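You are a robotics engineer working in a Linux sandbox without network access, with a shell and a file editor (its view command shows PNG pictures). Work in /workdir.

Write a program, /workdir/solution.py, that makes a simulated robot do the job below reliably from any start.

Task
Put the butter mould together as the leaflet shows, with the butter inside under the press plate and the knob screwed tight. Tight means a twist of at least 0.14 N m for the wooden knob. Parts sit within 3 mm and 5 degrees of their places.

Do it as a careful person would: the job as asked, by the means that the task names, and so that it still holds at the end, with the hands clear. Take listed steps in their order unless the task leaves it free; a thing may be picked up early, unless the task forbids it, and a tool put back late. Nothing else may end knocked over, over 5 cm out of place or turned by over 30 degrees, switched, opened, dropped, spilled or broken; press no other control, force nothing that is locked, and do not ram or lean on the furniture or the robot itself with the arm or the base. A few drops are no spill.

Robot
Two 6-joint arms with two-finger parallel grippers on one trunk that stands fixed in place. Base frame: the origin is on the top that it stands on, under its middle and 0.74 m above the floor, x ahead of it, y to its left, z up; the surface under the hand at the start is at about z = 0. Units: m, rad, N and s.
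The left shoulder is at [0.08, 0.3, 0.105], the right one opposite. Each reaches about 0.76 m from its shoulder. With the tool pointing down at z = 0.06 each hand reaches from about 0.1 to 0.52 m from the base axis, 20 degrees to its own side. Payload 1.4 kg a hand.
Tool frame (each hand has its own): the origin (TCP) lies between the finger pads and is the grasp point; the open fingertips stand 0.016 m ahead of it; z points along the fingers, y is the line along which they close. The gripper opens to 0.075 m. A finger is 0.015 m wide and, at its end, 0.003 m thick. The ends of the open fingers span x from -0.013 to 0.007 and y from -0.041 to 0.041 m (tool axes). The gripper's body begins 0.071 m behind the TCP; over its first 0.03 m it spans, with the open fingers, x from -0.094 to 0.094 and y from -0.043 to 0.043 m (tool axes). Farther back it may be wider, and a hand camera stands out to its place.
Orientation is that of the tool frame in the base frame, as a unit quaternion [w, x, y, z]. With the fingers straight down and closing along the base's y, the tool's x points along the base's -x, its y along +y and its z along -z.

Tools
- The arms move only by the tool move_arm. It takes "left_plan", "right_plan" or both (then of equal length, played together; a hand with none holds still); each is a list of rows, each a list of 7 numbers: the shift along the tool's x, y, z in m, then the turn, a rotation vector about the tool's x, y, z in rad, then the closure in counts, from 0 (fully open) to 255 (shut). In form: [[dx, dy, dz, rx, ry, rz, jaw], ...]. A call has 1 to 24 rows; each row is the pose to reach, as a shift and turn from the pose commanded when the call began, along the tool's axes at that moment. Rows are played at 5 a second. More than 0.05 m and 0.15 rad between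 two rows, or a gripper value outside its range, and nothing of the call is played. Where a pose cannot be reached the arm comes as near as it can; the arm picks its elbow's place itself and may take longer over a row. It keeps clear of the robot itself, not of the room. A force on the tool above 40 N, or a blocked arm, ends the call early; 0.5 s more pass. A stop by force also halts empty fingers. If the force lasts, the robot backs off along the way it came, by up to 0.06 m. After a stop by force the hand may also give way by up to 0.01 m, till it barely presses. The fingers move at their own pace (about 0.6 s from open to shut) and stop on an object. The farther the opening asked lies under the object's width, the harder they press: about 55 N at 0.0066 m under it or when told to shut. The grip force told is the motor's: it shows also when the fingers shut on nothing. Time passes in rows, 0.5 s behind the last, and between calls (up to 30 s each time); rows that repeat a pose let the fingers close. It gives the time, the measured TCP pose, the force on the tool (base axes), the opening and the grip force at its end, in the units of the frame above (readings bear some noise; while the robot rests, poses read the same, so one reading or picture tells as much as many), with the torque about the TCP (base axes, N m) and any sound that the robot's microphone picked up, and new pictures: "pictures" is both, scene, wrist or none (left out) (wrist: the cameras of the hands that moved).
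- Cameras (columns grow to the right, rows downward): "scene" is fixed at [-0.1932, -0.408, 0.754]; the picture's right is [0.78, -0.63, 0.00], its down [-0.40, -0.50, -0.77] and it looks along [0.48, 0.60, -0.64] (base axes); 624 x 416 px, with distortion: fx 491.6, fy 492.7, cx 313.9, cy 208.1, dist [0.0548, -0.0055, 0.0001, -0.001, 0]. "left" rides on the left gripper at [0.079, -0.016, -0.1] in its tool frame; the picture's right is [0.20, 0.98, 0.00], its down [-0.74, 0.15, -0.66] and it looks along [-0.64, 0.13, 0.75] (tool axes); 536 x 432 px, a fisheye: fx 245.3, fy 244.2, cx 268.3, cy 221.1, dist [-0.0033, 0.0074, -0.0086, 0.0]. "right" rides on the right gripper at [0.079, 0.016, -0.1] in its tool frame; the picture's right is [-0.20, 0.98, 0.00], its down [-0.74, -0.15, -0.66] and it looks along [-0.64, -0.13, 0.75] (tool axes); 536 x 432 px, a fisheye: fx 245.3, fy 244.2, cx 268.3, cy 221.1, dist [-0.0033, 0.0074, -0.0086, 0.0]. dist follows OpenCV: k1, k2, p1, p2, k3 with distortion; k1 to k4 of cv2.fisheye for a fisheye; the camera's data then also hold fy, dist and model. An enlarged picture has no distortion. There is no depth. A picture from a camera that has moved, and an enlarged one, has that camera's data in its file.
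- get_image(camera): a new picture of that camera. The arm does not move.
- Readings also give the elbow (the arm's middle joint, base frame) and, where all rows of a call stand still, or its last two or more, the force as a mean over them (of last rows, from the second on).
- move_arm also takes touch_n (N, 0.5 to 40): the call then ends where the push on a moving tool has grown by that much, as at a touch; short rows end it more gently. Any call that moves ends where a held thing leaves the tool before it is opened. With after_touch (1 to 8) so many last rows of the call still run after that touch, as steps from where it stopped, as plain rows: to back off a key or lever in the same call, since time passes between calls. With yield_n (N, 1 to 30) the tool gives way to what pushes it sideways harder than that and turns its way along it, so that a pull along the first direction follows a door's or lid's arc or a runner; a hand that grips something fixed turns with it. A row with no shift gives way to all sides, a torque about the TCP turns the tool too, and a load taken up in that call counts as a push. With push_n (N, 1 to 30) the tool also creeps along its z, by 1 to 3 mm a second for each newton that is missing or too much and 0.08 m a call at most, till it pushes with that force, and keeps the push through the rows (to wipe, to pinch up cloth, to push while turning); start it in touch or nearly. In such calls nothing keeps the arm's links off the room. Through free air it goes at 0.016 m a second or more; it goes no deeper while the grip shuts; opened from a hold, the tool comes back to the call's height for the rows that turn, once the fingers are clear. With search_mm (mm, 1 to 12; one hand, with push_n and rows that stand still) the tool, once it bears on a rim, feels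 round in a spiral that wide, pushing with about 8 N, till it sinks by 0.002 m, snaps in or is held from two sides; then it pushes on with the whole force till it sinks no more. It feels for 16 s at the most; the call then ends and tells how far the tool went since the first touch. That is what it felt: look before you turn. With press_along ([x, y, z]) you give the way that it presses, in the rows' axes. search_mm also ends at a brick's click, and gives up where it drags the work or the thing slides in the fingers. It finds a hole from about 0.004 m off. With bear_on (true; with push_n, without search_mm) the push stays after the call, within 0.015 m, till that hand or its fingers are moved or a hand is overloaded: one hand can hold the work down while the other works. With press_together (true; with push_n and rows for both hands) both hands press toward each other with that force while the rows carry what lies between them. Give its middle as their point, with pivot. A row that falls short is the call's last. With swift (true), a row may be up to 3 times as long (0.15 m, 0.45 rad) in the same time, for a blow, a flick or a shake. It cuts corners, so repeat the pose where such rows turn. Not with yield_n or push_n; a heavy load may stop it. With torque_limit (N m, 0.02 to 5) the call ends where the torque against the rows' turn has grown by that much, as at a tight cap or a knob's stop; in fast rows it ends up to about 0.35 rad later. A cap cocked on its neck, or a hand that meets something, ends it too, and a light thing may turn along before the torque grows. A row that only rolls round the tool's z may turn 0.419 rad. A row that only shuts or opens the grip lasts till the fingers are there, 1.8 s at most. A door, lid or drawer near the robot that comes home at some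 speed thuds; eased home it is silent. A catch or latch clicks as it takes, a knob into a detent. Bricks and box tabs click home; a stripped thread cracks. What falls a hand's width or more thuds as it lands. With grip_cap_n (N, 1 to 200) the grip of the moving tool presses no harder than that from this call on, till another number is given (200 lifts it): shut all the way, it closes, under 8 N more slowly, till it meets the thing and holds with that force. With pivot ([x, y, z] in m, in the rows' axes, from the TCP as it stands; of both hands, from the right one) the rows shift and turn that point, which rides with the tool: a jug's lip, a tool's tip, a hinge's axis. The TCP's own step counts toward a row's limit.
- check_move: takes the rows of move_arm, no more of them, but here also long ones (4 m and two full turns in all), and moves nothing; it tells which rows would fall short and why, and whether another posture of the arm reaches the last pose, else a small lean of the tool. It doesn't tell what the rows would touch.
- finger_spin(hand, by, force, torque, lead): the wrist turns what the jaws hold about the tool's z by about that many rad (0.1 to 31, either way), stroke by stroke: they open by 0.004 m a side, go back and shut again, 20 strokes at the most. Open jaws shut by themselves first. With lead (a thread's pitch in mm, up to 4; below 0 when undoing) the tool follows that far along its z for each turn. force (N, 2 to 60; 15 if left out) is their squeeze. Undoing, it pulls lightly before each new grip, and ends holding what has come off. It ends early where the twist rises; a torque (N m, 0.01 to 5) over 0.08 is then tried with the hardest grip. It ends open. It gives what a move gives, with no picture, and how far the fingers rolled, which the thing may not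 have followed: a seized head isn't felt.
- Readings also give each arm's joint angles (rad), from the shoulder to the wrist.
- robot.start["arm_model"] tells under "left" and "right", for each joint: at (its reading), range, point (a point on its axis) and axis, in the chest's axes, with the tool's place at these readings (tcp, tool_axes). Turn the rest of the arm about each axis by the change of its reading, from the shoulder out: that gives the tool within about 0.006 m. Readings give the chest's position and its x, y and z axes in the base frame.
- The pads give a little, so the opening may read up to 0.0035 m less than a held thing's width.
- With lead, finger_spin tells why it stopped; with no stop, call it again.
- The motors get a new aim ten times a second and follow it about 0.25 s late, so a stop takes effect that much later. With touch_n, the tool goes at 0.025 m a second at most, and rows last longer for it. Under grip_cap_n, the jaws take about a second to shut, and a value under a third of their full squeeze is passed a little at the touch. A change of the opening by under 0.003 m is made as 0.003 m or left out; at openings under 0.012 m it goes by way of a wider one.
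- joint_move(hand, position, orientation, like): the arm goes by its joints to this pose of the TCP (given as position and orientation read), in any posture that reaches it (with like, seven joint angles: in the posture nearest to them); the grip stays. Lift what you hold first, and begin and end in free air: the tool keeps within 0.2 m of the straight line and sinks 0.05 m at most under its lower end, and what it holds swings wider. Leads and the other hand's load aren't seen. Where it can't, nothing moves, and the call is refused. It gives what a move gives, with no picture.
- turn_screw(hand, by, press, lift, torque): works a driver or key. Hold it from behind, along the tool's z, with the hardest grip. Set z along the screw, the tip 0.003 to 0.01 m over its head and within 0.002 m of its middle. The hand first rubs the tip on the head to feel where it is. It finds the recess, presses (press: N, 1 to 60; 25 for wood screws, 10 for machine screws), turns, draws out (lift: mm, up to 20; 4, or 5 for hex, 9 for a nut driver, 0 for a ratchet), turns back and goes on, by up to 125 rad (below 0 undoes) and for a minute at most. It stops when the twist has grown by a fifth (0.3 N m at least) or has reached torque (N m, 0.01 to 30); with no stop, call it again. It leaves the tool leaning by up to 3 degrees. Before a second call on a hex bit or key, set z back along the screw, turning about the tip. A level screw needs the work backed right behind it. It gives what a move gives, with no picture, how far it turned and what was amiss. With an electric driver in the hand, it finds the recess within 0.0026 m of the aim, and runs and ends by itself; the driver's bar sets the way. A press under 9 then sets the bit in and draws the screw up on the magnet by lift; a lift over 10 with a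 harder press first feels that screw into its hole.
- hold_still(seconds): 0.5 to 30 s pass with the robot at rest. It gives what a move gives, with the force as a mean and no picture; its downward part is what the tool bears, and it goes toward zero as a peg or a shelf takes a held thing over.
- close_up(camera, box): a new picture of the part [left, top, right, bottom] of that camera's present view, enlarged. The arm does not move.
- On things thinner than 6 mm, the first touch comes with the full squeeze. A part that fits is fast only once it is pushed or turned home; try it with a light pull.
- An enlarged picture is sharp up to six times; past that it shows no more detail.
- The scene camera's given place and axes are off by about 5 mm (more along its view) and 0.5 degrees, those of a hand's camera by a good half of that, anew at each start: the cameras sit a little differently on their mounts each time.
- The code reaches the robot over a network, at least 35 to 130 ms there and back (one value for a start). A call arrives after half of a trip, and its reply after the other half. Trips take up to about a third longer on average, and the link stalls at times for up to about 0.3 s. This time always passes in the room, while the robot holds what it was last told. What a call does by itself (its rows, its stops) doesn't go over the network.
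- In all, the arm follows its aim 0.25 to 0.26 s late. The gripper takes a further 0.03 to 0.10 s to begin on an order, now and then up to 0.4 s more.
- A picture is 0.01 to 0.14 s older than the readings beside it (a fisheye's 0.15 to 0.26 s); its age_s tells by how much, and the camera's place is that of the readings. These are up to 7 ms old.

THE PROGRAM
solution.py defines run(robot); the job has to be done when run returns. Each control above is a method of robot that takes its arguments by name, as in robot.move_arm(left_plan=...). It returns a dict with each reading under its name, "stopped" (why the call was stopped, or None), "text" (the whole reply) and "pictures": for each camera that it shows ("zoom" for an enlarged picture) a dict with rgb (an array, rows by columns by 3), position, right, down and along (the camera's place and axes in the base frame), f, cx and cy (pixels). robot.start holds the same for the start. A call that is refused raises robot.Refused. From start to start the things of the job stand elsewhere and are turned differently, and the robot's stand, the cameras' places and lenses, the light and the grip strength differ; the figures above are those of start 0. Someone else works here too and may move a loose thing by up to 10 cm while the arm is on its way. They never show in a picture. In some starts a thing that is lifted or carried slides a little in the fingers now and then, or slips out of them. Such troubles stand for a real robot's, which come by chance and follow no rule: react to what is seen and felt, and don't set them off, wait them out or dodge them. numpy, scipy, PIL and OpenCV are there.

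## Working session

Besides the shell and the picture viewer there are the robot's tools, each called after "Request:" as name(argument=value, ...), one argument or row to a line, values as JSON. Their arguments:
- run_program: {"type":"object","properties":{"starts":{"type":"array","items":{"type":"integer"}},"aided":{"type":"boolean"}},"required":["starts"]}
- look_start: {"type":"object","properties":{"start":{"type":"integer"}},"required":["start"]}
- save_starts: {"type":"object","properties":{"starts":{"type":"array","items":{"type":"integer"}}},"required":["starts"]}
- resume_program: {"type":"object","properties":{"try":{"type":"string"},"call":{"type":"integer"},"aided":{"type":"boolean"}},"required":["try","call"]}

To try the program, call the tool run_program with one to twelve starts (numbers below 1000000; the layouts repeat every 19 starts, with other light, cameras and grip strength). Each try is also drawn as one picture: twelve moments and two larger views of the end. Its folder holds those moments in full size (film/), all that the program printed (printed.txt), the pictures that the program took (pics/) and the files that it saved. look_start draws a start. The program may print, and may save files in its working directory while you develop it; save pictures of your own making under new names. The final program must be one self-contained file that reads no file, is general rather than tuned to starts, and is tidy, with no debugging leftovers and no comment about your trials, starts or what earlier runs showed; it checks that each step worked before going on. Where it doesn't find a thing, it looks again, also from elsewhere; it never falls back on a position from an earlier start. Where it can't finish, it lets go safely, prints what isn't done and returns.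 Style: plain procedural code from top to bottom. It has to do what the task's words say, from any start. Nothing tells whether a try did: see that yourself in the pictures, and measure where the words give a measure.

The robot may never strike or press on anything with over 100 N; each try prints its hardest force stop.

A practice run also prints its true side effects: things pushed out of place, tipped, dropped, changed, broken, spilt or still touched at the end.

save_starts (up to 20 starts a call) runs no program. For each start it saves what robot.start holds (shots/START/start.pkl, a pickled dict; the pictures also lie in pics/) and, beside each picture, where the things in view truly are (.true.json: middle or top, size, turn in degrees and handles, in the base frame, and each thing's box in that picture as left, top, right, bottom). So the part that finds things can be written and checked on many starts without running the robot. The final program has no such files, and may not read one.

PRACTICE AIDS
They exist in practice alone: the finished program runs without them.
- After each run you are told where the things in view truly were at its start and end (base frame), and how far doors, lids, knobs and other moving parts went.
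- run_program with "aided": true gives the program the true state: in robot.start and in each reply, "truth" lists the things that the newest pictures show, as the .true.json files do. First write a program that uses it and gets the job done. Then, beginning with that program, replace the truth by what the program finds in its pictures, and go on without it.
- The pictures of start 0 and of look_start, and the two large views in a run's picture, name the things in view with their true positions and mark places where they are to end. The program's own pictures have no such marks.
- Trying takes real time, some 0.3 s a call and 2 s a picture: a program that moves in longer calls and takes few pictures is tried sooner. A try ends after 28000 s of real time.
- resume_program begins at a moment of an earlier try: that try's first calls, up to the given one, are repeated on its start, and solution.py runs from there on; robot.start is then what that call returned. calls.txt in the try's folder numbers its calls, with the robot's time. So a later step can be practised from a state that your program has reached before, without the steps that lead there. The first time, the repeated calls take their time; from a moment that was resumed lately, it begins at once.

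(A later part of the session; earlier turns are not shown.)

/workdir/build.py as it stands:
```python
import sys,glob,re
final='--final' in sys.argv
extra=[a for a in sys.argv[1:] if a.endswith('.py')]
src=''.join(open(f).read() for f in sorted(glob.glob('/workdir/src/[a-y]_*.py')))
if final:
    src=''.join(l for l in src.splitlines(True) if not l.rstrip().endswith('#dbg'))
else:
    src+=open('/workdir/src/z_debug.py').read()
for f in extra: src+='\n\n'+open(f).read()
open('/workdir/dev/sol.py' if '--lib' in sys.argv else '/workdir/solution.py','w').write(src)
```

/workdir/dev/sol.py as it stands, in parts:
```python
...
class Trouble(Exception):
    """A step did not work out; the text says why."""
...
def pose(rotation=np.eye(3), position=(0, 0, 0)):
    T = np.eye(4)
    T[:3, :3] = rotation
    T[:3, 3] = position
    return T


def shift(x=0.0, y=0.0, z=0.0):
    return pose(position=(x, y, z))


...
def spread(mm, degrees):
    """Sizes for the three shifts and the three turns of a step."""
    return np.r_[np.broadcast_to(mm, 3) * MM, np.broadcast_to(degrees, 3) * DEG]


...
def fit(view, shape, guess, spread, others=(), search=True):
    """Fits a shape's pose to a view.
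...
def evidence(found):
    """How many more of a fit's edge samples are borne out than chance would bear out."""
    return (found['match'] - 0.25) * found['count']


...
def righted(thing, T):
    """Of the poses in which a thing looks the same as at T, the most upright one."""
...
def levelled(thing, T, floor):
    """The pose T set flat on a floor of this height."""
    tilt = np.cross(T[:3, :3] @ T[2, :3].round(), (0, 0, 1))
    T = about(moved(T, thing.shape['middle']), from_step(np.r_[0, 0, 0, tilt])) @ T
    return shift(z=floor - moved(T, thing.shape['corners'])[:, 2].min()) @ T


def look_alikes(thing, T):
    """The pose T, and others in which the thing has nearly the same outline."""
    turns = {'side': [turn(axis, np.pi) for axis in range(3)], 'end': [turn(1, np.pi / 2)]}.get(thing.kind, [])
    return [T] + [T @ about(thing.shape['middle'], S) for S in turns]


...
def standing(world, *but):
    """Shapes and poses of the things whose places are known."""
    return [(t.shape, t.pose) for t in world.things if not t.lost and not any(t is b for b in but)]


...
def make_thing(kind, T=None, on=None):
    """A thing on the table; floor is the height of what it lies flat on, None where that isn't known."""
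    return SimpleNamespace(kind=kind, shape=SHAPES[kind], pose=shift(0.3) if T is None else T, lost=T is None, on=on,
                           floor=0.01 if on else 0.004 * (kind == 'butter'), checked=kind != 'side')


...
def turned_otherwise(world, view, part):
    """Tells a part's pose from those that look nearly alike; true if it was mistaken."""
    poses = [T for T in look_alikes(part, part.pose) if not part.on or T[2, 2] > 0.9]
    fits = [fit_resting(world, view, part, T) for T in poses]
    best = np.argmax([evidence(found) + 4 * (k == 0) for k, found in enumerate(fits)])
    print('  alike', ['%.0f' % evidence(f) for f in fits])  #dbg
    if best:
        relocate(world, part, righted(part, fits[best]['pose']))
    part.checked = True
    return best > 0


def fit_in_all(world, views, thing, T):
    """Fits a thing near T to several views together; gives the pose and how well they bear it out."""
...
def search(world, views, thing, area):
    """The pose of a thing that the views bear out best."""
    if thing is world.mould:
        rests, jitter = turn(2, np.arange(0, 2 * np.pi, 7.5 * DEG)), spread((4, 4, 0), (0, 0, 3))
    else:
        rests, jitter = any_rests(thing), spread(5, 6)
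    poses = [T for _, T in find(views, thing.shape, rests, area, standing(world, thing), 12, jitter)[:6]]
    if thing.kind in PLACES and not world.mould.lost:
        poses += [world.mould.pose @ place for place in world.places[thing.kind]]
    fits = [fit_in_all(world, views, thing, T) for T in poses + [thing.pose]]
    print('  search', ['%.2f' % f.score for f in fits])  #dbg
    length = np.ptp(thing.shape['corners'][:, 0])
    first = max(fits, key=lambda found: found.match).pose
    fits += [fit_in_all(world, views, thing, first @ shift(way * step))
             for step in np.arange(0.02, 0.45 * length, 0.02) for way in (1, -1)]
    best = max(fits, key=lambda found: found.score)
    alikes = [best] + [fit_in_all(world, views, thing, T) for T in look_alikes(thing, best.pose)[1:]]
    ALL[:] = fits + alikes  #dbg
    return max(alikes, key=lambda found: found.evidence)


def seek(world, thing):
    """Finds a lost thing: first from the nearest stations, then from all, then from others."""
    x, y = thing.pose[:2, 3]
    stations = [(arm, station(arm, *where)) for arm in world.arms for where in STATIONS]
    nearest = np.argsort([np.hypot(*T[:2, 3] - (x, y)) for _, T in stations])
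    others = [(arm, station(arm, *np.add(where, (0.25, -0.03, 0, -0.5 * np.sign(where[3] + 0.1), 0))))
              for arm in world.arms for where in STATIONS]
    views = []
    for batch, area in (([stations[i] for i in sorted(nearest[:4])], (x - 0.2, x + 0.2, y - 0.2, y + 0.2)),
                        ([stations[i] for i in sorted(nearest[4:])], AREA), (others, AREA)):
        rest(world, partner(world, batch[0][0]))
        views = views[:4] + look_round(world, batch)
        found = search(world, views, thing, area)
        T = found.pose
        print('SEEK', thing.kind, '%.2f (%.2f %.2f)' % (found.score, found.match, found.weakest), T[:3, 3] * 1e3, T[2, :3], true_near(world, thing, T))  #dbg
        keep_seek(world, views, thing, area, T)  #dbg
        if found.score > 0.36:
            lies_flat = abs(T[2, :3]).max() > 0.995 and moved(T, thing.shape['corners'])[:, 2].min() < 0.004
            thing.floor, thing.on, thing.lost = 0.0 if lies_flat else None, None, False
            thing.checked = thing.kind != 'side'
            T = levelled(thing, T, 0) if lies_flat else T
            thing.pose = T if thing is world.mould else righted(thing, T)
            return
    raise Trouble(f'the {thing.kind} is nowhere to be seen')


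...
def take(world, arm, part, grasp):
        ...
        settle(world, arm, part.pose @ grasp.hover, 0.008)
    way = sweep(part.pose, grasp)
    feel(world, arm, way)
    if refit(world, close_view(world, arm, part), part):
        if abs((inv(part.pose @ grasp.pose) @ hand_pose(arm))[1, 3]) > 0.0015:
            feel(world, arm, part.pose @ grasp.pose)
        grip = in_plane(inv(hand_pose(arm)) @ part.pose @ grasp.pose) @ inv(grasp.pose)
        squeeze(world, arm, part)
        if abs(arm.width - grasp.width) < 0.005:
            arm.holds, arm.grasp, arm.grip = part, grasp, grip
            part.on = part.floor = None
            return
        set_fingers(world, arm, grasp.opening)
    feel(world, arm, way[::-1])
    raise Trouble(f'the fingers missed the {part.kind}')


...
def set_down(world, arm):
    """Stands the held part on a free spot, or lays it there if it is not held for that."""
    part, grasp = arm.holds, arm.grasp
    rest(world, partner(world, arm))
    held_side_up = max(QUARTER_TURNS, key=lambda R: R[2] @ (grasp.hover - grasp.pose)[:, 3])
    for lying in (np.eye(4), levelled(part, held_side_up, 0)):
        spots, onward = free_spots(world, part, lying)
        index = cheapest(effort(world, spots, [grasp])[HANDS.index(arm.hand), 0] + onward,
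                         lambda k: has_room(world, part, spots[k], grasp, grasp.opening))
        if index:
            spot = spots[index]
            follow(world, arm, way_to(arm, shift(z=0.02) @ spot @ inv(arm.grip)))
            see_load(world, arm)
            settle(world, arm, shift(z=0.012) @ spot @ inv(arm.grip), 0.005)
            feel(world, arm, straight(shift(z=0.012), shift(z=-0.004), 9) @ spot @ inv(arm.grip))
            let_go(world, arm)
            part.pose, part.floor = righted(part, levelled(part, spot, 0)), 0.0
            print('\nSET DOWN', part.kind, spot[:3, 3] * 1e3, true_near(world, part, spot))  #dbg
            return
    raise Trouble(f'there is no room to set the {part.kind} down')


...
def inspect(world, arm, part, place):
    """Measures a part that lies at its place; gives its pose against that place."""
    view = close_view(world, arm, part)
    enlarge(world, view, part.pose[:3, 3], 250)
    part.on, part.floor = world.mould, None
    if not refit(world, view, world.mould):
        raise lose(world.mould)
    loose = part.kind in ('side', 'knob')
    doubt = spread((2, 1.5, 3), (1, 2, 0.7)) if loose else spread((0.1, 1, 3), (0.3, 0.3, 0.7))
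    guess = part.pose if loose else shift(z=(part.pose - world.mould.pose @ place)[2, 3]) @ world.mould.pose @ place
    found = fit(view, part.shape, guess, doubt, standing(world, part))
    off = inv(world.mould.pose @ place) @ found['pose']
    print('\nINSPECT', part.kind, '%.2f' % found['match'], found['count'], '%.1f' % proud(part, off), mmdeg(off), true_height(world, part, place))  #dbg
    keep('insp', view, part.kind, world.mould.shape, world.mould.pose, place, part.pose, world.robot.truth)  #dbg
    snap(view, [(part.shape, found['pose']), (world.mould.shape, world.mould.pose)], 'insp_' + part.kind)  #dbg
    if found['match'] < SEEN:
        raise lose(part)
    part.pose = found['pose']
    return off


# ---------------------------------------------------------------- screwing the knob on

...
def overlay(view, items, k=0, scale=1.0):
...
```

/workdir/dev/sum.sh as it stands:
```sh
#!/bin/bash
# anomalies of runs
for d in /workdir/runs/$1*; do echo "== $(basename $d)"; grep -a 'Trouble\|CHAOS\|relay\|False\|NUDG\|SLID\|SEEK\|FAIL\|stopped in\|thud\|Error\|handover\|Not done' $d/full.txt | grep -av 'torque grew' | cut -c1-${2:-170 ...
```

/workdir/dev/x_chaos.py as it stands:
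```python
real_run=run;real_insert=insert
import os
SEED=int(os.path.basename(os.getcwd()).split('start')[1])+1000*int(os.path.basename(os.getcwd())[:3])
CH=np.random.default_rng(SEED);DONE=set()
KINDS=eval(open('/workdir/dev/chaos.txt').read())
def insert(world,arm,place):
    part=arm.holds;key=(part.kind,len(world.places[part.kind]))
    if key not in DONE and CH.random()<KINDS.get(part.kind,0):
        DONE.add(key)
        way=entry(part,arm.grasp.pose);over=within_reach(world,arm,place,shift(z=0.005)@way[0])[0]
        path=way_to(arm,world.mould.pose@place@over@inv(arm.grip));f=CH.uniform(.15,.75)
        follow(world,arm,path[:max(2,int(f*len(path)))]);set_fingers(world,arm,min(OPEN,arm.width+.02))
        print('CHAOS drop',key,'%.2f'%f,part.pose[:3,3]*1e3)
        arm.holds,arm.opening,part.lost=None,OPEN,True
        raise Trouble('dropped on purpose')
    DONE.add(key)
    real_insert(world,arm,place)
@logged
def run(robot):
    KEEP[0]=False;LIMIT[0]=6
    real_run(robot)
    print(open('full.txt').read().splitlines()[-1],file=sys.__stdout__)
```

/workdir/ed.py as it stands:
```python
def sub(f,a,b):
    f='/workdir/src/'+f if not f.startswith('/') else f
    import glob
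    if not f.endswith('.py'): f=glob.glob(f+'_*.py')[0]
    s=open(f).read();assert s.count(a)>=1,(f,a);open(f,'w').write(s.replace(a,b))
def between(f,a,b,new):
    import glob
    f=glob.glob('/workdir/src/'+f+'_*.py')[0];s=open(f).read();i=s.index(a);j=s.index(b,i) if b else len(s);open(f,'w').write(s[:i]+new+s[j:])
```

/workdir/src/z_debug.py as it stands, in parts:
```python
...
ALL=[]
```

```bash
cd /workdir; python3 - <<'E'
from ed import *
between('f','    length = np.ptp(','def seek(','''    steps = [way * step for step in np.arange(0.02, 0.45 * np.ptp(thing.shape['corners'][:, 0]), 0.02) for way in (1, -1)]
    fits += [fit_in_all(world, views, thing, found.pose @ shift(step))
             for found in sorted(fits, key=lambda found: -found.match)[:3] for step in steps]
    best = max(fits, key=lambda found: found.score)
    alikes = [fit_in_all(world, views, thing, T) for T in look_alikes(thing, best.pose)]
    ALL[:] = fits + alikes  #dbg
    return max([found for found in alikes if found.score > best.score - 0.1] or [best], key=lambda found: found.evidence)


''')
sub('f',"if found.score > 0.36:","if found.score > (0.38 if len(views) > 4 else 0.45):")
sub('f',"            thing.checked = thing.kind != 'side'\n","            thing.checked = False\n")
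sub('f',"checked=kind != 'side')","checked=False)")
sub('f',"""    poses = [T for T in look_alikes(part, part.pose) if not part.on or T[2, 2] > 0.9]
""","""    poses = [T for T in look_alikes(part, part.pose) if not part.on or T[2, 2] > 0.9] or [part.pose]
""")
sub('g',"""            part.pose, part.floor = righted(part, levelled(part, spot, 0)), 0.0
""","""            part.pose, part.floor, part.checked = righted(part, levelled(part, spot, 0)), 0.0, False
""")
sub('g',"""    part.pose = found['pose']
    return off
""","""    part.pose = found['pose']
    if part.kind == 'side' and turned_otherwise(world, view, part):
        raise Trouble('the side stands the wrong way round')
    return off
""")
sub('g',"if abs(arm.width - grasp.width) < 0.005:","if abs(arm.width - grasp.width + 0.001) < 0.0035:")
E
python3 build.py --lib; cd dev; (python3 t_seek.py 0 028_start15,028_start12 > f0.txt & python3 t_seek.py 1 028_start15,028_start12 >f1.txt; wait); sort -k2,2 f0.txt f1.txt; cd ..; sed -i 's/KEEP\[0\]=False/KEEP[0]=True/' dev/x_chaos.py; python3 build.py dev/x_chaos.py; df -h /workdir | tail -1
```

```text
028_start12/k036 end 4 old 2 new 2 score 0.62 m 0.61 w 0.62 s 0 | ngood 5 bad 0.33 m 0.41 w 0.25 e 16 7s [100, 84]
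028_start12/k051 end 4 old 3 new 2 score 0.41 m 0.46 w 0.37 s 0 | ngood 12 bad 0.28 m 0.34 w 0.21 e 26 6s [54, 46]
028_start12/k078 end 4 old 66 new 60 score 0.29 m 0.41 w 0.22 s 1 | ngood 0 bad 0.30 m 0.42 w 0.22 e 60 7s [41, 35]
028_start12/k079 end 16 old 83 new 60 score 0.22 m 0.42 w 0.17 s 4 | ngood 0 bad 0.22 m 0.41 w 0.19 e 60 16s [51, 46]
028_start12/k080 end 20 old 50 new 44 score 0.38 m 0.47 w 0.44 s 4 | ngood 0 bad 0.39 m 0.48 w 0.45 e 45 23s [120, 105]
028_start15/k048 end 4 old 1 new 1 score 0.47 m 0.47 w 0.46 s 0 | ngood 7 bad 0.18 m 0.30 w 0.17 e 22 6s [65, 57]
028_start12/k004 side 4 old 4 new 4 score 0.56 m 0.57 w 0.54 s 0 | ngood 6 bad 0.34 m 0.42 w 0.25 e 40 18s [186, 200, 152, 231]
028_start12/k015 side 4 old 4 new 4 score 0.54 m 0.56 w 0.51 s 0 | ngood 7 bad 0.40 m 0.44 w 0.36 e 43 17s [268, 131, 244, 147]
028_start12/k018 side 4 old 4 new 4 score 0.59 m 0.61 w 0.58 s 0 | ngood 6 bad 0.47 m 0.50 w 0.43 e 42 17s [307, 179, 336, 154]
028_start15/k004 side 4 old 62 new 1 score 0.63 m 0.65 w 0.61 s 0 | ngood 6 bad 0.41 m 0.50 w 0.32 e 40 16s [207, 304, 174, 353]
028_start15/k011 side 4 old 5 new 5 score 0.66 m 0.66 w 0.66 s 0 | ngood 11 bad 0.43 m 0.49 w 0.36 e 38 17s [291, 198, 321, 168]
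028_start15/k030 side 4 old 1 new 1 score 0.58 m 0.59 w 0.58 s 0 | ngood 7 bad 0.26 m 0.40 w 0.12 e 21 14s [159, 153, 194, 116]
/dev/vda        252G   15G   68G  18% /
```

```bash
cd /workdir/dev; cat > t_a.py <<'E'
from lay import *
import sol
world,views,thing,area,T0,alltr=pickle.load(open('../runs/028_start12/k004_seek.pkl','rb'))
print([t for t in alltr[-2] if 'mould side' in t['name']])
rows=[]
for T in look_alikes(thing,T0):
    r=fit_in_all(world,views,thing,T);print(r.pose[:3,3]*1e3,r.pose[2,:3],r.evidence,r.match,[(int(evidence(f)),f['count']) for f in [fit(v,thing.shape,r.pose,spread(2,1),standing(world,thing)) for v in views]])
    rows.append(np.hstack([overlay(v,[(thing.shape,r.pose)]) for v in views]))
cv2.imwrite('../pics/a.png',np.vstack(rows[:1]+rows[2:3])[...,::-1])
E
python3 t_a.py
```

```text
[{'name': 'mould side', 'centre': [0.209, 0.387, 0.045], 'size': [0.2, 0.014, 0.07], 'yaw': 116.0, 'tilt': 0, 'foot_top_z': [0.01, 0.08]}, {'name': 'mould side', 'centre': [0.309, 0.327, 0.059], 'size': [0.2, 0.014, 0.07], 'yaw': 132.0, 'tilt': 0, 'foot_top_z': [0.024, 0.094]}]
[311.5 330.1  24. ] [0. 0. 1.] 231.22044125515345 0.5720093759172539 [(38, 76), (67, 177), (65, 243), (61, 157)]
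[312.  329.8  94.1] [ 0.  0. -1.] 141.25031300629976 0.4600005008100796 [(15, 48), (50, 208), (27, 173), (48, 164)]
[312. 330.  94.] [-0. -0. -1.] 187.14877798600534 0.5338922724134701 [(31, 64), (60, 165), (50, 234), (54, 146)]
[311.6 330.1  24.1] [-0. -0.  1.] 186.87509313975724 0.5026787044853676 [(32, 83), (54, 209), (41, 191), (56, 175)]
```

View /workdir/pics/a.png

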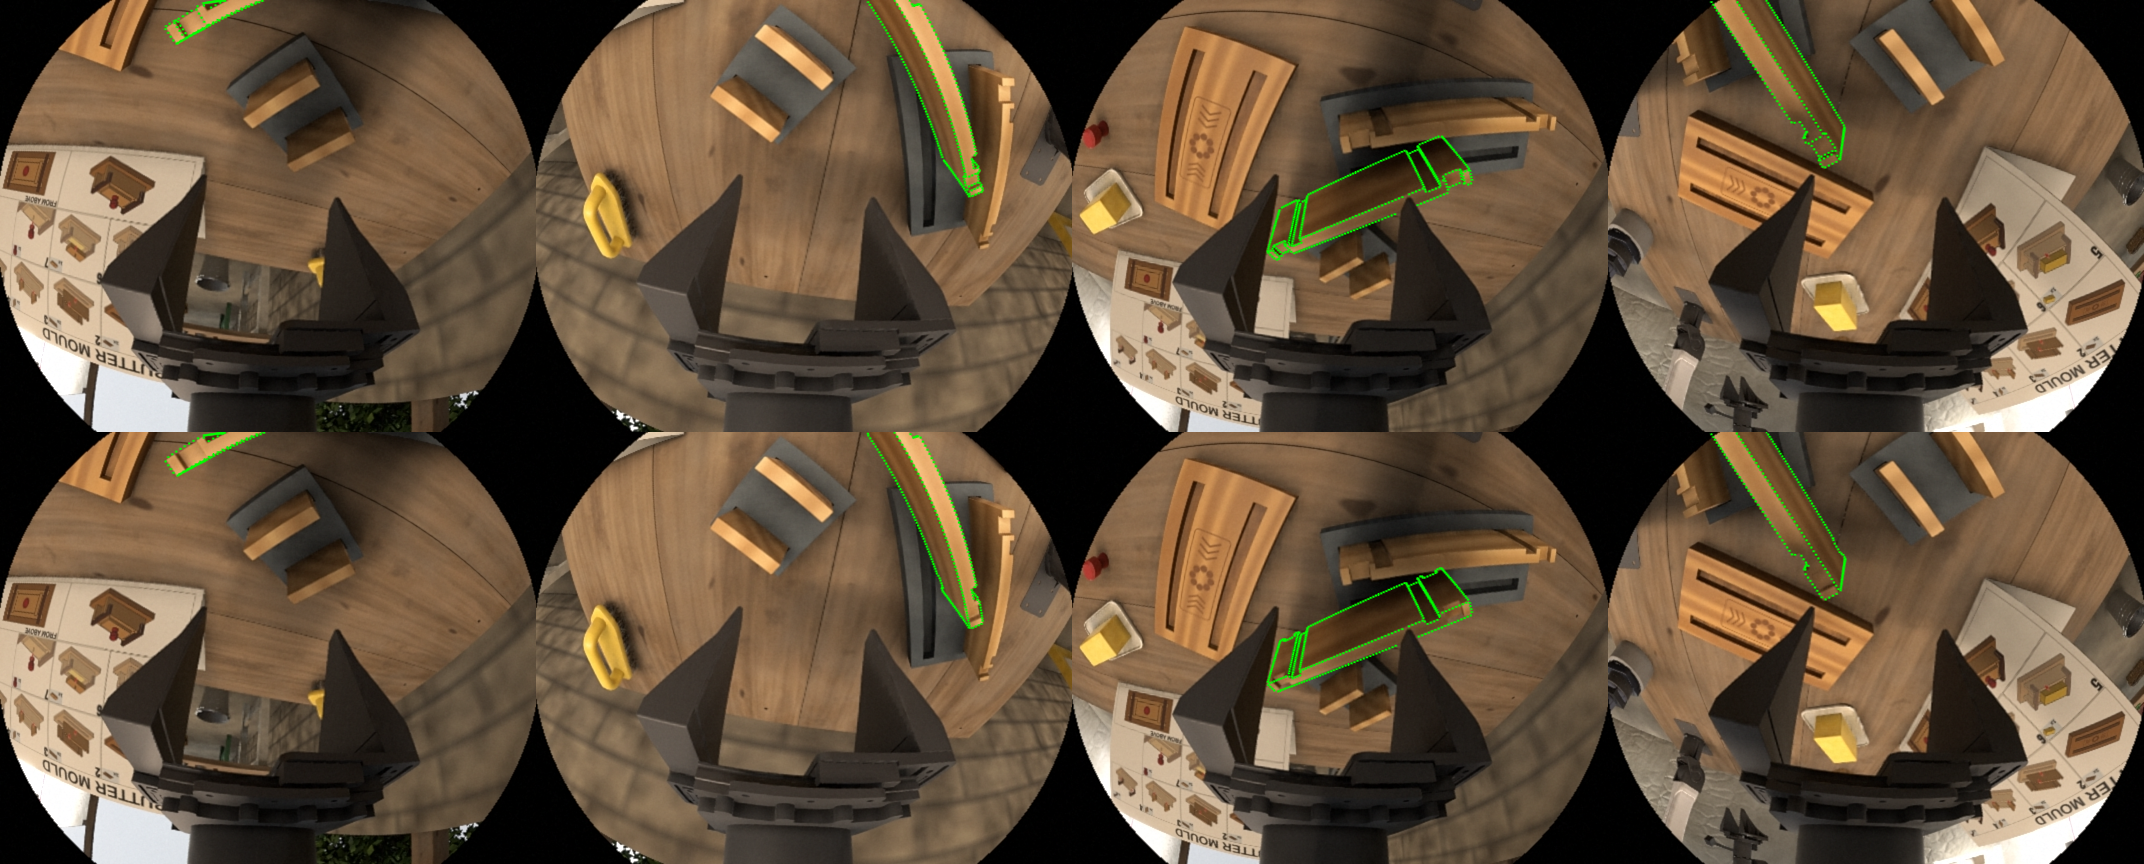

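Request:
run_program(
  starts=[16,17,18,12],
  aided=true,
)

```text
start 16: the program ran to its end; ended at 1164 s after 614 calls; force stops 0; side effects: none; picture: runs/032_start16/film.png
truly, at the start (base frame, m): mould base middle [0.247, -0.079, 0.011], turned -178.0 degrees; mould side middle [0.193, 0.179, 0.045], turned 79.0 degrees; mould end middle [0.386, 0.151, 0.04], turned -81.0 degrees; mould clamp middle [0.296, -0.544, 0.02], turned -43.0 degrees; mould side middle [0.251, 0.168, 0.045], turned 79.0 degrees; mould end middle [0.396, 0.092, 0.04], turned -81.0 degrees; mould clamp middle [0.193, -0.224, 0.02], turned 3.0 degrees; butter block middle [0.396, -0.386, 0.029], turned -79.0 degrees; press plate middle [0.175, -0.451, 0.016], turned 102.0 degrees; wooden knob middle [0.424, -0.201, 0.019], turned 40.0 degrees; butter dish middle [0.396, -0.386, 0.005], turned -79.0 degrees; end holder middle [0.391, 0.122, 0.012], turned -81.0 degrees; side holder middle [0.222, 0.174, 0.012], turned -101.0 degrees; scrubbing brush middle [0.71, 0.373, 0.042], turned -96.0 degrees; leaflet middle [0.645, -0.061, 0.133], turned -92.0 degrees
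truly, at the end (base frame, m): mould base middle [0.247, -0.079, 0.011], turned -178.0 degrees; mould side middle [0.248, -0.114, 0.047], turned 2.0 degrees; mould end middle [0.314, -0.077, 0.052], turned -178.0 degrees; mould clamp middle [0.162, -0.083, 0.072], turned 2.0 degrees; mould side middle [0.246, -0.044, 0.047], turned -178.0 degrees; mould end middle [0.181, -0.082, 0.052], turned 2.0 degrees; mould clamp middle [0.332, -0.076, 0.072], turned -178.0 degrees; press plate middle [0.248, -0.08, 0.085], turned -178.0 degrees; wooden knob middle [0.489, -0.164, 0.022], turned 180.0 degrees; butter dish middle [0.396, -0.386, 0.005], turned -79.0 degrees; side holder middle [0.222, 0.174, 0.012], turned -101.0 degrees; end holder middle [0.391, 0.122, 0.012], turned -81.0 degrees
Not done: knob (1)

start 17: the program ran to its end; ended at 1389 s after 742 calls; force stops 0; side effects: bm butter broken; picture: runs/032_start17/film.png
truly, at the start (base frame, m): mould base middle [0.3, 0.012, 0.011], turned -156.0 degrees; mould side middle [0.231, 0.3, 0.045], turned 114.0 degrees; mould end middle [0.452, 0.262, 0.04], turned -84.0 degrees; mould clamp middle [0.193, -0.159, 0.02], turned -81.0 degrees; mould side middle [0.286, 0.324, 0.045], turned 114.0 degrees; mould end middle [0.458, 0.202, 0.04], turned -84.0 degrees; mould clamp middle [0.191, -0.422, 0.02], turned 88.0 degrees; butter block middle [0.458, -0.221, 0.029], turned -90.0 degrees; press plate middle [0.477, -0.381, 0.016], turned -20.0 degrees; wooden knob middle [0.291, -0.146, 0.019], turned 57.0 degrees; end holder middle [0.455, 0.232, 0.012], turned -84.0 degrees; butter dish middle [0.458, -0.221, 0.005], turned -90.0 degrees; side holder middle [0.259, 0.312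, 0.012], turned -66.0 degrees; leaflet middle [0.667, -0.058, 0.133], turned -94.0 degrees; scrubbing brush middle [0.71, 0.473, 0.042], turned -96.0 degrees
truly, at the end (base frame, m): mould base middle [0.3, 0.012, 0.011], turned -156.0 degrees; mould side middle [0.285, 0.044, 0.047], turned -155.0 degrees; mould end middle [0.36, 0.04, 0.052], turned -155.0 degrees; mould clamp middle [0.221, -0.023, 0.072], turned -156.0 degrees; mould side middle [0.314, -0.02, 0.047], turned 24.0 degrees; mould end middle [0.239, -0.015, 0.052], turned 24.0 degrees; mould clamp middle [0.377, 0.048, 0.072], turned -155.0 degrees; butter block middle [0.456, -0.22, 0.029], turned -91.0 degrees; press plate middle [0.479, -0.382, 0.016], turned -19.0 degrees; wooden knob middle [0.291, -0.146, 0.019], turned 57.0 degrees; side holder middle [0.26, 0.312, 0.012], turned -66.0 degrees; end holder middle [0.455, 0.232, 0.012], turned -85.0 degrees; butter dish middle [0.458, -0.221, 0.005], turned -91.0 degrees
Not done: butter (1), plate (1), knob (1)

start 18: the program ran to its end; ended at 1861 s after 921 calls; force stops 0; side effects: none; picture: runs/032_start18/film.png
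truly, at the start (base frame, m): mould base middle [0.221, 0.122, 0.011], turned 178.0 degrees; mould side middle [0.222, 0.458, 0.045], turned 83.0 degrees; mould end middle [0.443, 0.473, 0.04], turned -94.0 degrees; mould clamp middle [0.231, -0.015, 0.02], turned -89.0 degrees; mould side middle [0.282, 0.451, 0.045], turned 83.0 degrees; mould end middle [0.44, 0.413, 0.04], turned -94.0 degrees; mould clamp middle [0.515, -0.086, 0.02], turned -176.0 degrees; butter block middle [0.426, -0.033, 0.029], turned -86.0 degrees; press plate middle [0.267, -0.14, 0.016], turned -128.0 degrees; wooden knob middle [0.57, -0.161, 0.019], turned -100.0 degrees; side holder middle [0.252, 0.455, 0.012], turned -97.0 degrees; butter dish middle [0.426, -0.033, 0.005], turned -86.0 degrees; end holder middle [0.441, 0.443, 0.012], turned -94.0 degrees
truly, at the end (base frame, m): mould base middle [0.221, 0.122, 0.011], turned 178.0 degrees; mould side middle [0.221, 0.157, 0.047], turned 178.0 degrees; mould end middle [0.153, 0.124, 0.052], turned 178.0 degrees; mould clamp middle [0.135, 0.124, 0.072], turned -1.0 degrees; mould side middle [0.219, 0.087, 0.047], turned -2.0 degrees; mould end middle [0.286, 0.12, 0.052], turned 178.0 degrees; mould clamp middle [0.306, 0.12, 0.072], turned 178.0 degrees; press plate middle [0.22, 0.124, 0.088], turned -2.0 degrees; wooden knob middle [0.494, -0.003, 0.02], turned -82.0 degrees; side holder middle [0.252, 0.455, 0.012], turned -97.0 degrees; end holder middle [0.442, 0.443, 0.012], turned -94.0 degrees
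Not done: knob (1)

start 12: the program ran to its end; ended at 146 s after 56 calls; force stops 0; side effects: none; picture: runs/032_start12/film.png
truly, at the start (base frame, m): mould base middle [0.302, 0.15, 0.011], turned -17.0 degrees; mould side middle [0.209, 0.387, 0.045], turned 116.0 degrees; mould end middle [0.448, 0.383, 0.04], turned -124.0 degrees; mould clamp middle [0.238, -0.182, 0.02], turned -126.0 degrees; mould side middle [0.263, 0.413, 0.045], turned 116.0 degrees; mould end middle [0.415, 0.334, 0.04], turned -124.0 degrees; mould clamp middle [0.352, -0.345, 0.02], turned 33.0 degrees; butter block middle [0.437, -0.082, 0.029], turned -63.0 degrees; press plate middle [0.472, -0.365, 0.016], turned -133.0 degrees; wooden knob middle [0.296, -0.047, 0.019], turned -130.0 degrees; side holder middle [0.236, 0.4, 0.012], turned -64.0 degrees; butter dish middle [0.437, -0.082, 0.005], turned -63.0 degrees; end holder middle [0.431, 0.359, 0.012], turned -124.0 degrees
truly, at the end (base frame, m): mould base middle [0.302, 0.15, 0.011], turned -17.0 degrees; mould side middle [0.209, 0.387, 0.045], turned 116.0 degrees; mould end middle [0.448, 0.383, 0.04], turned -124.0 degrees; mould clamp middle [0.238, -0.182, 0.02], turned -126.0 degrees; mould side middle [0.272, 0.418, 0.05], turned 116.0 degrees; mould end middle [0.415, 0.334, 0.04], turned -124.0 degrees; mould clamp middle [0.352, -0.345, 0.02], turned 33.0 degrees; butter block middle [0.437, -0.082, 0.029], turned -63.0 degrees; press plate middle [0.472, -0.365, 0.016], turned -133.0 degrees; wooden knob middle [0.296, -0.047, 0.019], turned -130.0 degrees; side holder middle [0.236, 0.4, 0.012], turned -64.0 degrees; end holder middle [0.431, 0.359, 0.012], turned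 -124.0 degrees
Not done: side (2), end (2), clamp (2), butter (1), plate (1), knob (1)
```

```bash
cd /workdir; sed -i 's/SLID\\|//' dev/sum.sh; dev/sum.sh 032 130 | grep -v 'on purpose\|heard: thud'; grep -a -B1 'width 0.04[6-9]' runs/032*/full.txt | grep -av 'refit\|--' | cut -c6-70
```

```text
== 032_start12
CHAOS drop ('side', 2) 0.17 [263.8 416.3 104. ]
SEEK side 0.62 (0.62 0.62) [264.2 416.9  17.5] [0.  0.3 0.9] ('err', array([3.2, 4. , 0.3]), 'tilt', 21, 'vs 20')
Trouble: neither hand can get at the side.
Trouble: neither hand can get at the side.
Trouble: neither hand can get at the side.
Trouble: neither hand can get at the side.
Trouble: neither hand can get at the side.
Trouble: neither hand can get at the side.
Trouble: limit.
Not done: side (2), end (2), clamp (2), butter (1), plate (1), knob (1)
== 032_start16
CHAOS drop ('side', 2) 0.74 [252.4  19.3 120.3]
SEEK side 0.62 (0.62 0.62) [252.3  18.9  13.7] [-0.1  0.   1. ] ('err', array([0.2, 1.1, 1.4]), 'tilt', 8, 'vs 7')
CHAOS drop ('side', 1) 0.59 [254.4   7.7 128.9]
SEEK side 0.66 (0.65 0.67) [149.3 102.4  32.9] [ 0.  1. -0.] ('err', array([0.5, 1.4, 1.5]), 'tilt', 90, 'vs 91')
pick side left pitch 0.0 width 0.07 handover
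CHAOS drop ('end', 2) 0.33 [388.1  74.4 104.8]
SEEK end 0.58 (0.56 0.61) [383.7  68.3  32. ] [ 0.   0.9 -0.4] ('err', array([-1.5,  1.7,  0.7]), 'tilt', 117, 'vs 116')
pick end left pitch 0.3 width 0.065 relay
CHAOS drop ('clamp', 1) 0.60 [ 265.4 -164.1  114.4]
SEEK clamp 0.62 (0.63 0.62) [ 265.6 -152.8   40.8] [0.8 0.  0.6] ('err', array([ 0.2,  0.7, -0.5]), 'tilt', 50, 'vs 51')
Trouble: the fingers missed the butter.
CHAOS drop ('butter', 1) 0.68 [ 344.5 -170.3  105.4]
SEEK butter 0.68 (0.66 0.69) [ 332.  -184.1   23.3] [0. 1. 0.] ('err', array([-0.9,  0.5, -0.6]), 'tilt', 90, 'vs 90')
Trouble: the fingers missed the butter.
CHAOS drop ('plate', 1) 0.46 [ 283.1 -363.   107.7]
SEEK plate 0.60 (0.59 0.61) [ 283.2 -366.7   -0.5] [ 0. -0.  1.] ('err', array([-1.6,  1.4, -0.5]), 'tilt', 0, 'vs 1')
CHAOS drop ('knob', 1) 0.60 [ 344.2 -120.4  114.9]
SEEK knob 0.44 (0.41 0.46) [ 500.4 -153.2   15.2] [-0.8 -0.5 -0. ] ('err', array([ 0.6, -1. , -1.1]), 'tilt', 90, 'vs 91')
SEEK knob 0.46 (0.43 0.48) [ 499.7 -152.2   16.1] [ 0.7 -0.7 -0. ] ('err', array([-0.2, -0.3, -0.6]), 'tilt', 90, 'vs 92')
pick knob right pitch 0.3 width 0.026000000000000002 handover
   [call 563 move_arm: stopped in row 4 (right hand): the held thing left the tool; the commanded pose is now the measured one | [
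Trouble: the knob slipped out of the fingers.
SEEK knob 0.44 (0.40 0.49) [ 503.9 -157.    34.4] [ 0.6 -0.2 -0.7] ('err', array([ 0.1,  0.7, -1.6]), 'tilt', 135, 'vs 137')
SEEK knob 0.49 (0.46 0.52) [ 503.7 -157.3   34.8] [-0.1  0.7 -0.7] ('err', array([-0.1,  0.3, -1.2]), 'tilt', 135, 'vs 138')
pick knob right pitch 0.4 width 0.026000000000000002 handover
Trouble: the way is out of reach.
Trouble: the way is out of reach.
Trouble: the way is out of reach.
Trouble: the way is out of reach.
Trouble: the way is out of reach.
Trouble: limit.
Trouble: the way is out of reach.
Trouble: the way is out of reach.
Not done: knob (1)
== 032_start17
   [call 46 move_arm: stopped in row 6 (left hand): the held thing left the tool; the commanded pose is now the measured one | []]
Trouble: the side slipped out of the fingers.
SEEK side 0.26 (0.35 0.21) [278.7 317.5  51.1] [0.  1.  0.1] ('err', array([18.6,  6.2, 11. ]), 'tilt', 6, 'vs 82')
SEEK side 0.32 (0.44 0.21) [283.2  42.4  10.7] [ 0. -0.  1.] ('err', array([   5.2, -243.6,    2.6]), 'tilt', 63, 'vs 2')
SEEK side 0.62 (0.64 0.60) [232.5 301.2  10. ] [ 0.  -0.1  1. ] ('err', array([ 1.1,  1.7, -0.2]), 'tilt', 6, 'vs 6')
Trouble: the fingers missed the side.
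Trouble: the fingers missed the side.
Trouble: the fingers missed the side.
Trouble: the side is not where it was.
SEEK side 0.66 (0.66 0.65) [306.3 300.7  31. ] [ 0. -1.  0.] ('err', array([0.3, 1.5, 0.1]), 'tilt', 90, 'vs 90')
pick side left pitch 0.2 width 0.07 handover
CHAOS drop ('side', 1) 0.29 [ 361.1 -343.8  111.9]
SEEK side 0.64 (0.65 0.63) [ 336.4 -332.2    8.4] [ 0.  -1.   0.3] ('err', array([-0.6,  1.7,  0.6]), 'tilt', 70, 'vs 73')
pick side right pitch 0.3 width 0.07 handover
   [call 296 move_arm: stopped in row 4 (left hand): the held thing left the tool; the commanded pose is now the measured one | []
Trouble: the side slipped out of the fingers.
SEEK side 0.71 (0.73 0.70) [275.6 124.3   6.9] [-0.  -0.9  0.4] ('err', array([-1. ,  2.3,  0.6]), 'tilt', 69, 'vs 69')
pick side left pitch 0.5 width 0.07 handover
CHAOS drop ('end', 2) 0.34 [451.8 177.4 105.6]
SEEK end 0.54 (0.53 0.56) [480.3 127.5   3.9] [0. 1. 0.] ('err', array([ 0.5,  0.1, -2. ]), 'tilt', 90, 'vs 90')
pick end right pitch 0.8 width 0.065 relay
CHAOS drop ('end', 1) 0.20 [456.6 262.   64.8]
SEEK end 0.51 (0.51 0.51) [447.2 261.   74.8] [-0.2  0.  -1. ] ('err', array([ 0.4, -0.2, -1.4]), 'tilt', 14, 'vs 166')
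CHAOS drop ('clamp', 2) 0.45 [ 207.3 -126.2  110.7]
SEEK clamp 0.53 (0.53 0.54) [ 206.6 -125.9    0.3] [-0.  0.  1.] ('err', array([-0.2,  1.2,  0.3]), 'tilt', 0, 'vs 1')
Trouble: the fingers missed the clamp.
CHAOS drop ('clamp', 1) 0.26 [ 252.9 -429.6  126.5]
SEEK clamp 0.55 (0.53 0.57) [ 250.9 -431.8    0.9] [-0. -0.  1.] ('err', array([-0.9,  0.5,  0.9]), 'tilt', 0, 'vs 1')
Trouble: the fingers missed the butter.
Trouble: the fingers missed the butter.
Trouble: the fingers missed the butter.
Trouble: the fingers missed the butter.
Trouble: the fingers missed the butter.
Trouble: the fingers missed the butter.
Trouble: the fingers missed the butter.
Trouble: limit.
Not done: butter (1), plate (1), knob (1)
== 032_start18
   [call 44 move_arm: stopped in row 5 (left hand): the held thing left the tool; the commanded pose is now the measured one | []]
Trouble: the side slipped out of the fingers.
SEEK side 0.68 (0.69 0.68) [289.1 443.3  38.1] [-0.   0.9 -0.4] ('err', array([-3.4, -3.2,  0.2]), 'tilt', 114, 'vs 113')
pick side left pitch 0.5 width 0.07 handover
NUDGED side ['0.26', '0.50', '0.11', '0.18', '0.08']
   [call 103 move_arm: stopped in row 5 (right hand): the held thing left the tool; the commanded pose is now the measured one | [
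Trouble: the side slipped out of the fingers.
SEEK side 0.66 (0.65 0.66) [ 200.3 -197.1    1.8] [-0.  0.  1.] ('err', array([ 0.4, -1.3,  1.8]), 'tilt', 0, 'vs 2')
CHAOS drop ('clamp', 2) 0.56 [174.9  46.1 122.5]
SEEK clamp 0.52 (0.50 0.55) [238.1 -29.2   8.2] [ 0.  1. -0.] ('err', array([-1.8, -2.7,  1. ]), 'tilt', 90, 'vs 91')
pick clamp right pitch 0.0 width 0.015 handover
Trouble: the clamp is not where it was.
SEEK clamp 0.55 (0.52 0.58) [512.2 -87.5   0.1] [-0. -0.  1.] ('err', array([-3.4, -1.3,  0.1]), 'tilt', 0, 'vs 2')
CHAOS drop ('plate', 1) 0.60 [257.9  -2.  119.4]
SEEK plate 0.72 (0.72 0.73) [249.9  -4.5   0.1] [-0.  0.  1.] ('err', array([-2.5, -1.9,  0. ]), 'tilt', 0, 'vs 2')
CHAOS drop ('knob', 1) 0.47 [474.4 -10.2 105.5]
SEEK knob 0.19 (0.19 0.20) [507.8  -5.2  27.7] [ 0.1  0.8 -0.5] ('err', array([-2.1, -4.6, -2.4]), 'tilt', 67, 'vs 122')
SEEK knob 0.37 (0.34 0.41) [474.5 -12.6  11.2] [0.2 0.9 0.3] ('err', array([-3.5, -1.7, -2.4]), 'tilt', 67, 'vs 70')
SEEK knob 0.23 (0.21 0.24) [492.6  17.4  35.6] [ 0.8  0.3 -0.6] ('err', array([1.9, 5.2, 4.7]), 'tilt', 67, 'vs 125')
Trouble: the knob is nowhere to be seen.
SEEK knob 0.17 (0.19 0.16) [505.    1.2  31.5] [ 0.7  0.3 -0.6] ('err', array([-3.9,  1.2,  0.2]), 'tilt', 67, 'vs 127')
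SEEK knob 0.36 (0.34 0.38) [473.7  -9.8   9.2] [-0.8 -0.5  0.4] ('err', array([-3.9, -0.7, -3.3]), 'tilt', 67, 'vs 67')
SEEK knob 0.24 (0.26 0.23) [503.6   1.6  31.1] [ 0.3  0.8 -0.6] ('err', array([-5.6,  2.1,  0. ]), 'tilt', 67, 'vs 126')
Trouble: the knob is nowhere to be seen.
SEEK knob 0.19 (0.18 0.20) [490.3   3.8  43.4] [-0.3 -0.5 -0.8] ('err', array([-4. , -3.9,  7.7]), 'tilt', 67, 'vs 146')
SEEK knob 0.37 (0.35 0.40) [473.8 -11.   10.9] [-0.9  0.1  0.3] ('err', array([-3.4, -1.9, -2.6]), 'tilt', 67, 'vs 70')
SEEK knob 0.21 (0.21 0.21) [495.8  17.6  35.3] [-0.5  0.6 -0.5] ('err', array([4.2, 4.9, 4.9]), 'tilt', 67, 'vs 123')
Trouble: the knob is nowhere to be seen.
SEEK knob 0.31 (0.27 0.35) [475.5 -11.3  11.4] [-0.7  0.6  0.4] ('err', array([-2.2, -2.1, -1.1]), 'tilt', 67, 'vs 67')
SEEK knob 0.35 (0.33 0.37) [473.9 -10.4   9.9] [ 0.9 -0.1  0.3] ('err', array([-3.5, -0.6, -3.8]), 'tilt', 67, 'vs 71')
SEEK knob 0.20 (0.25 0.24) [505.8  -3.   28.3] [ 0.   0.8 -0.6] ('err', array([-2.3, -4.2, -3.7]), 'tilt', 67, 'vs 129')
Trouble: the knob is nowhere to be seen.
SEEK knob 0.15 (0.20 0.20) [508.3  -1.2  24.3] [ 0.9  0.1 -0.5] ('err', array([-1.6, -2.9, -4.8]), 'tilt', 67, 'vs 119')
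SEEK knob 0.37 (0.34 0.39) [474.2 -10.3   9.9] [-0.9 -0.   0.4] ('err', array([-3.1, -1.4, -3. ]), 'tilt', 67, 'vs 68')
SEEK knob 0.21 (0.20 0.22) [493.   17.2  35.7] [ 0.4  0.7 -0.6] ('err', array([2.6, 5.1, 4.7]), 'tilt', 67, 'vs 125')
Trouble: the knob is nowhere to be seen.
SEEK knob 0.28 (0.25 0.30) [473.   -6.5  16.9] [ 0.6 -0.8  0.2] ('err', array([-2.5, -0.6,  0.5]), 'tilt', 67, 'vs 79')
SEEK knob 0.28 (0.26 0.31) [473.6 -14.7  16.8] [-1.  -0.1  0.1] ('err', array([-3.9, -2.5, -0.8]), 'tilt', 67, 'vs 83')
SEEK knob 0.27 (0.27 0.27) [472.1  -5.1  18.2] [0.  1.  0.1] ('err', array([-3. , -0.6,  0.1]), 'tilt', 67, 'vs 84')
Trouble: the knob is nowhere to be seen.
Trouble: limit.
Not done: knob (1)
032_start16/full.txt:  width 0.049 2.5 1.4
032_start16/full.txt:  width 0.049 2.5 2.2
032_start16/full.txt:  width 0.0464 2.5 3.7
032_start16/full.txt:  width 0.0464 3.0 3.0
032_start16/full.txt:  width 0.0464 3.5 3.4
032_start16/full.txt:  width 0.0464 4.0 3.4
032_start16/full.txt:  width 0.0464 4.5 3.2
032_start16/full.txt:  width 0.0464 5.0 3.6
032_start16/full.txt:  width 0.0464 5.5 3.7
032_start16/full.txt:  width 0.0461 6.0 5.1
032_start17/full.txt:  width 0.0486 2.5 2.4
032_start17/full.txt:  width 0.0486 3.0 2.3
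032_start17/full.txt:  width 0.0486 3.5 2.7
032_start17/full.txt:  width 0.0486 4.0 2.7
032_start18/full.txt:  width 0.0486 2.5 2.3
032_start18/full.txt:  width 0.0486 3.0 2.4
032_start18/full.txt:  width 0.0486 3.5 2.7
032_start18/full.txt:  width 0.0486 4.0 2.8
032_start18/full.txt:  width 0.0462 4.5 8.3
```

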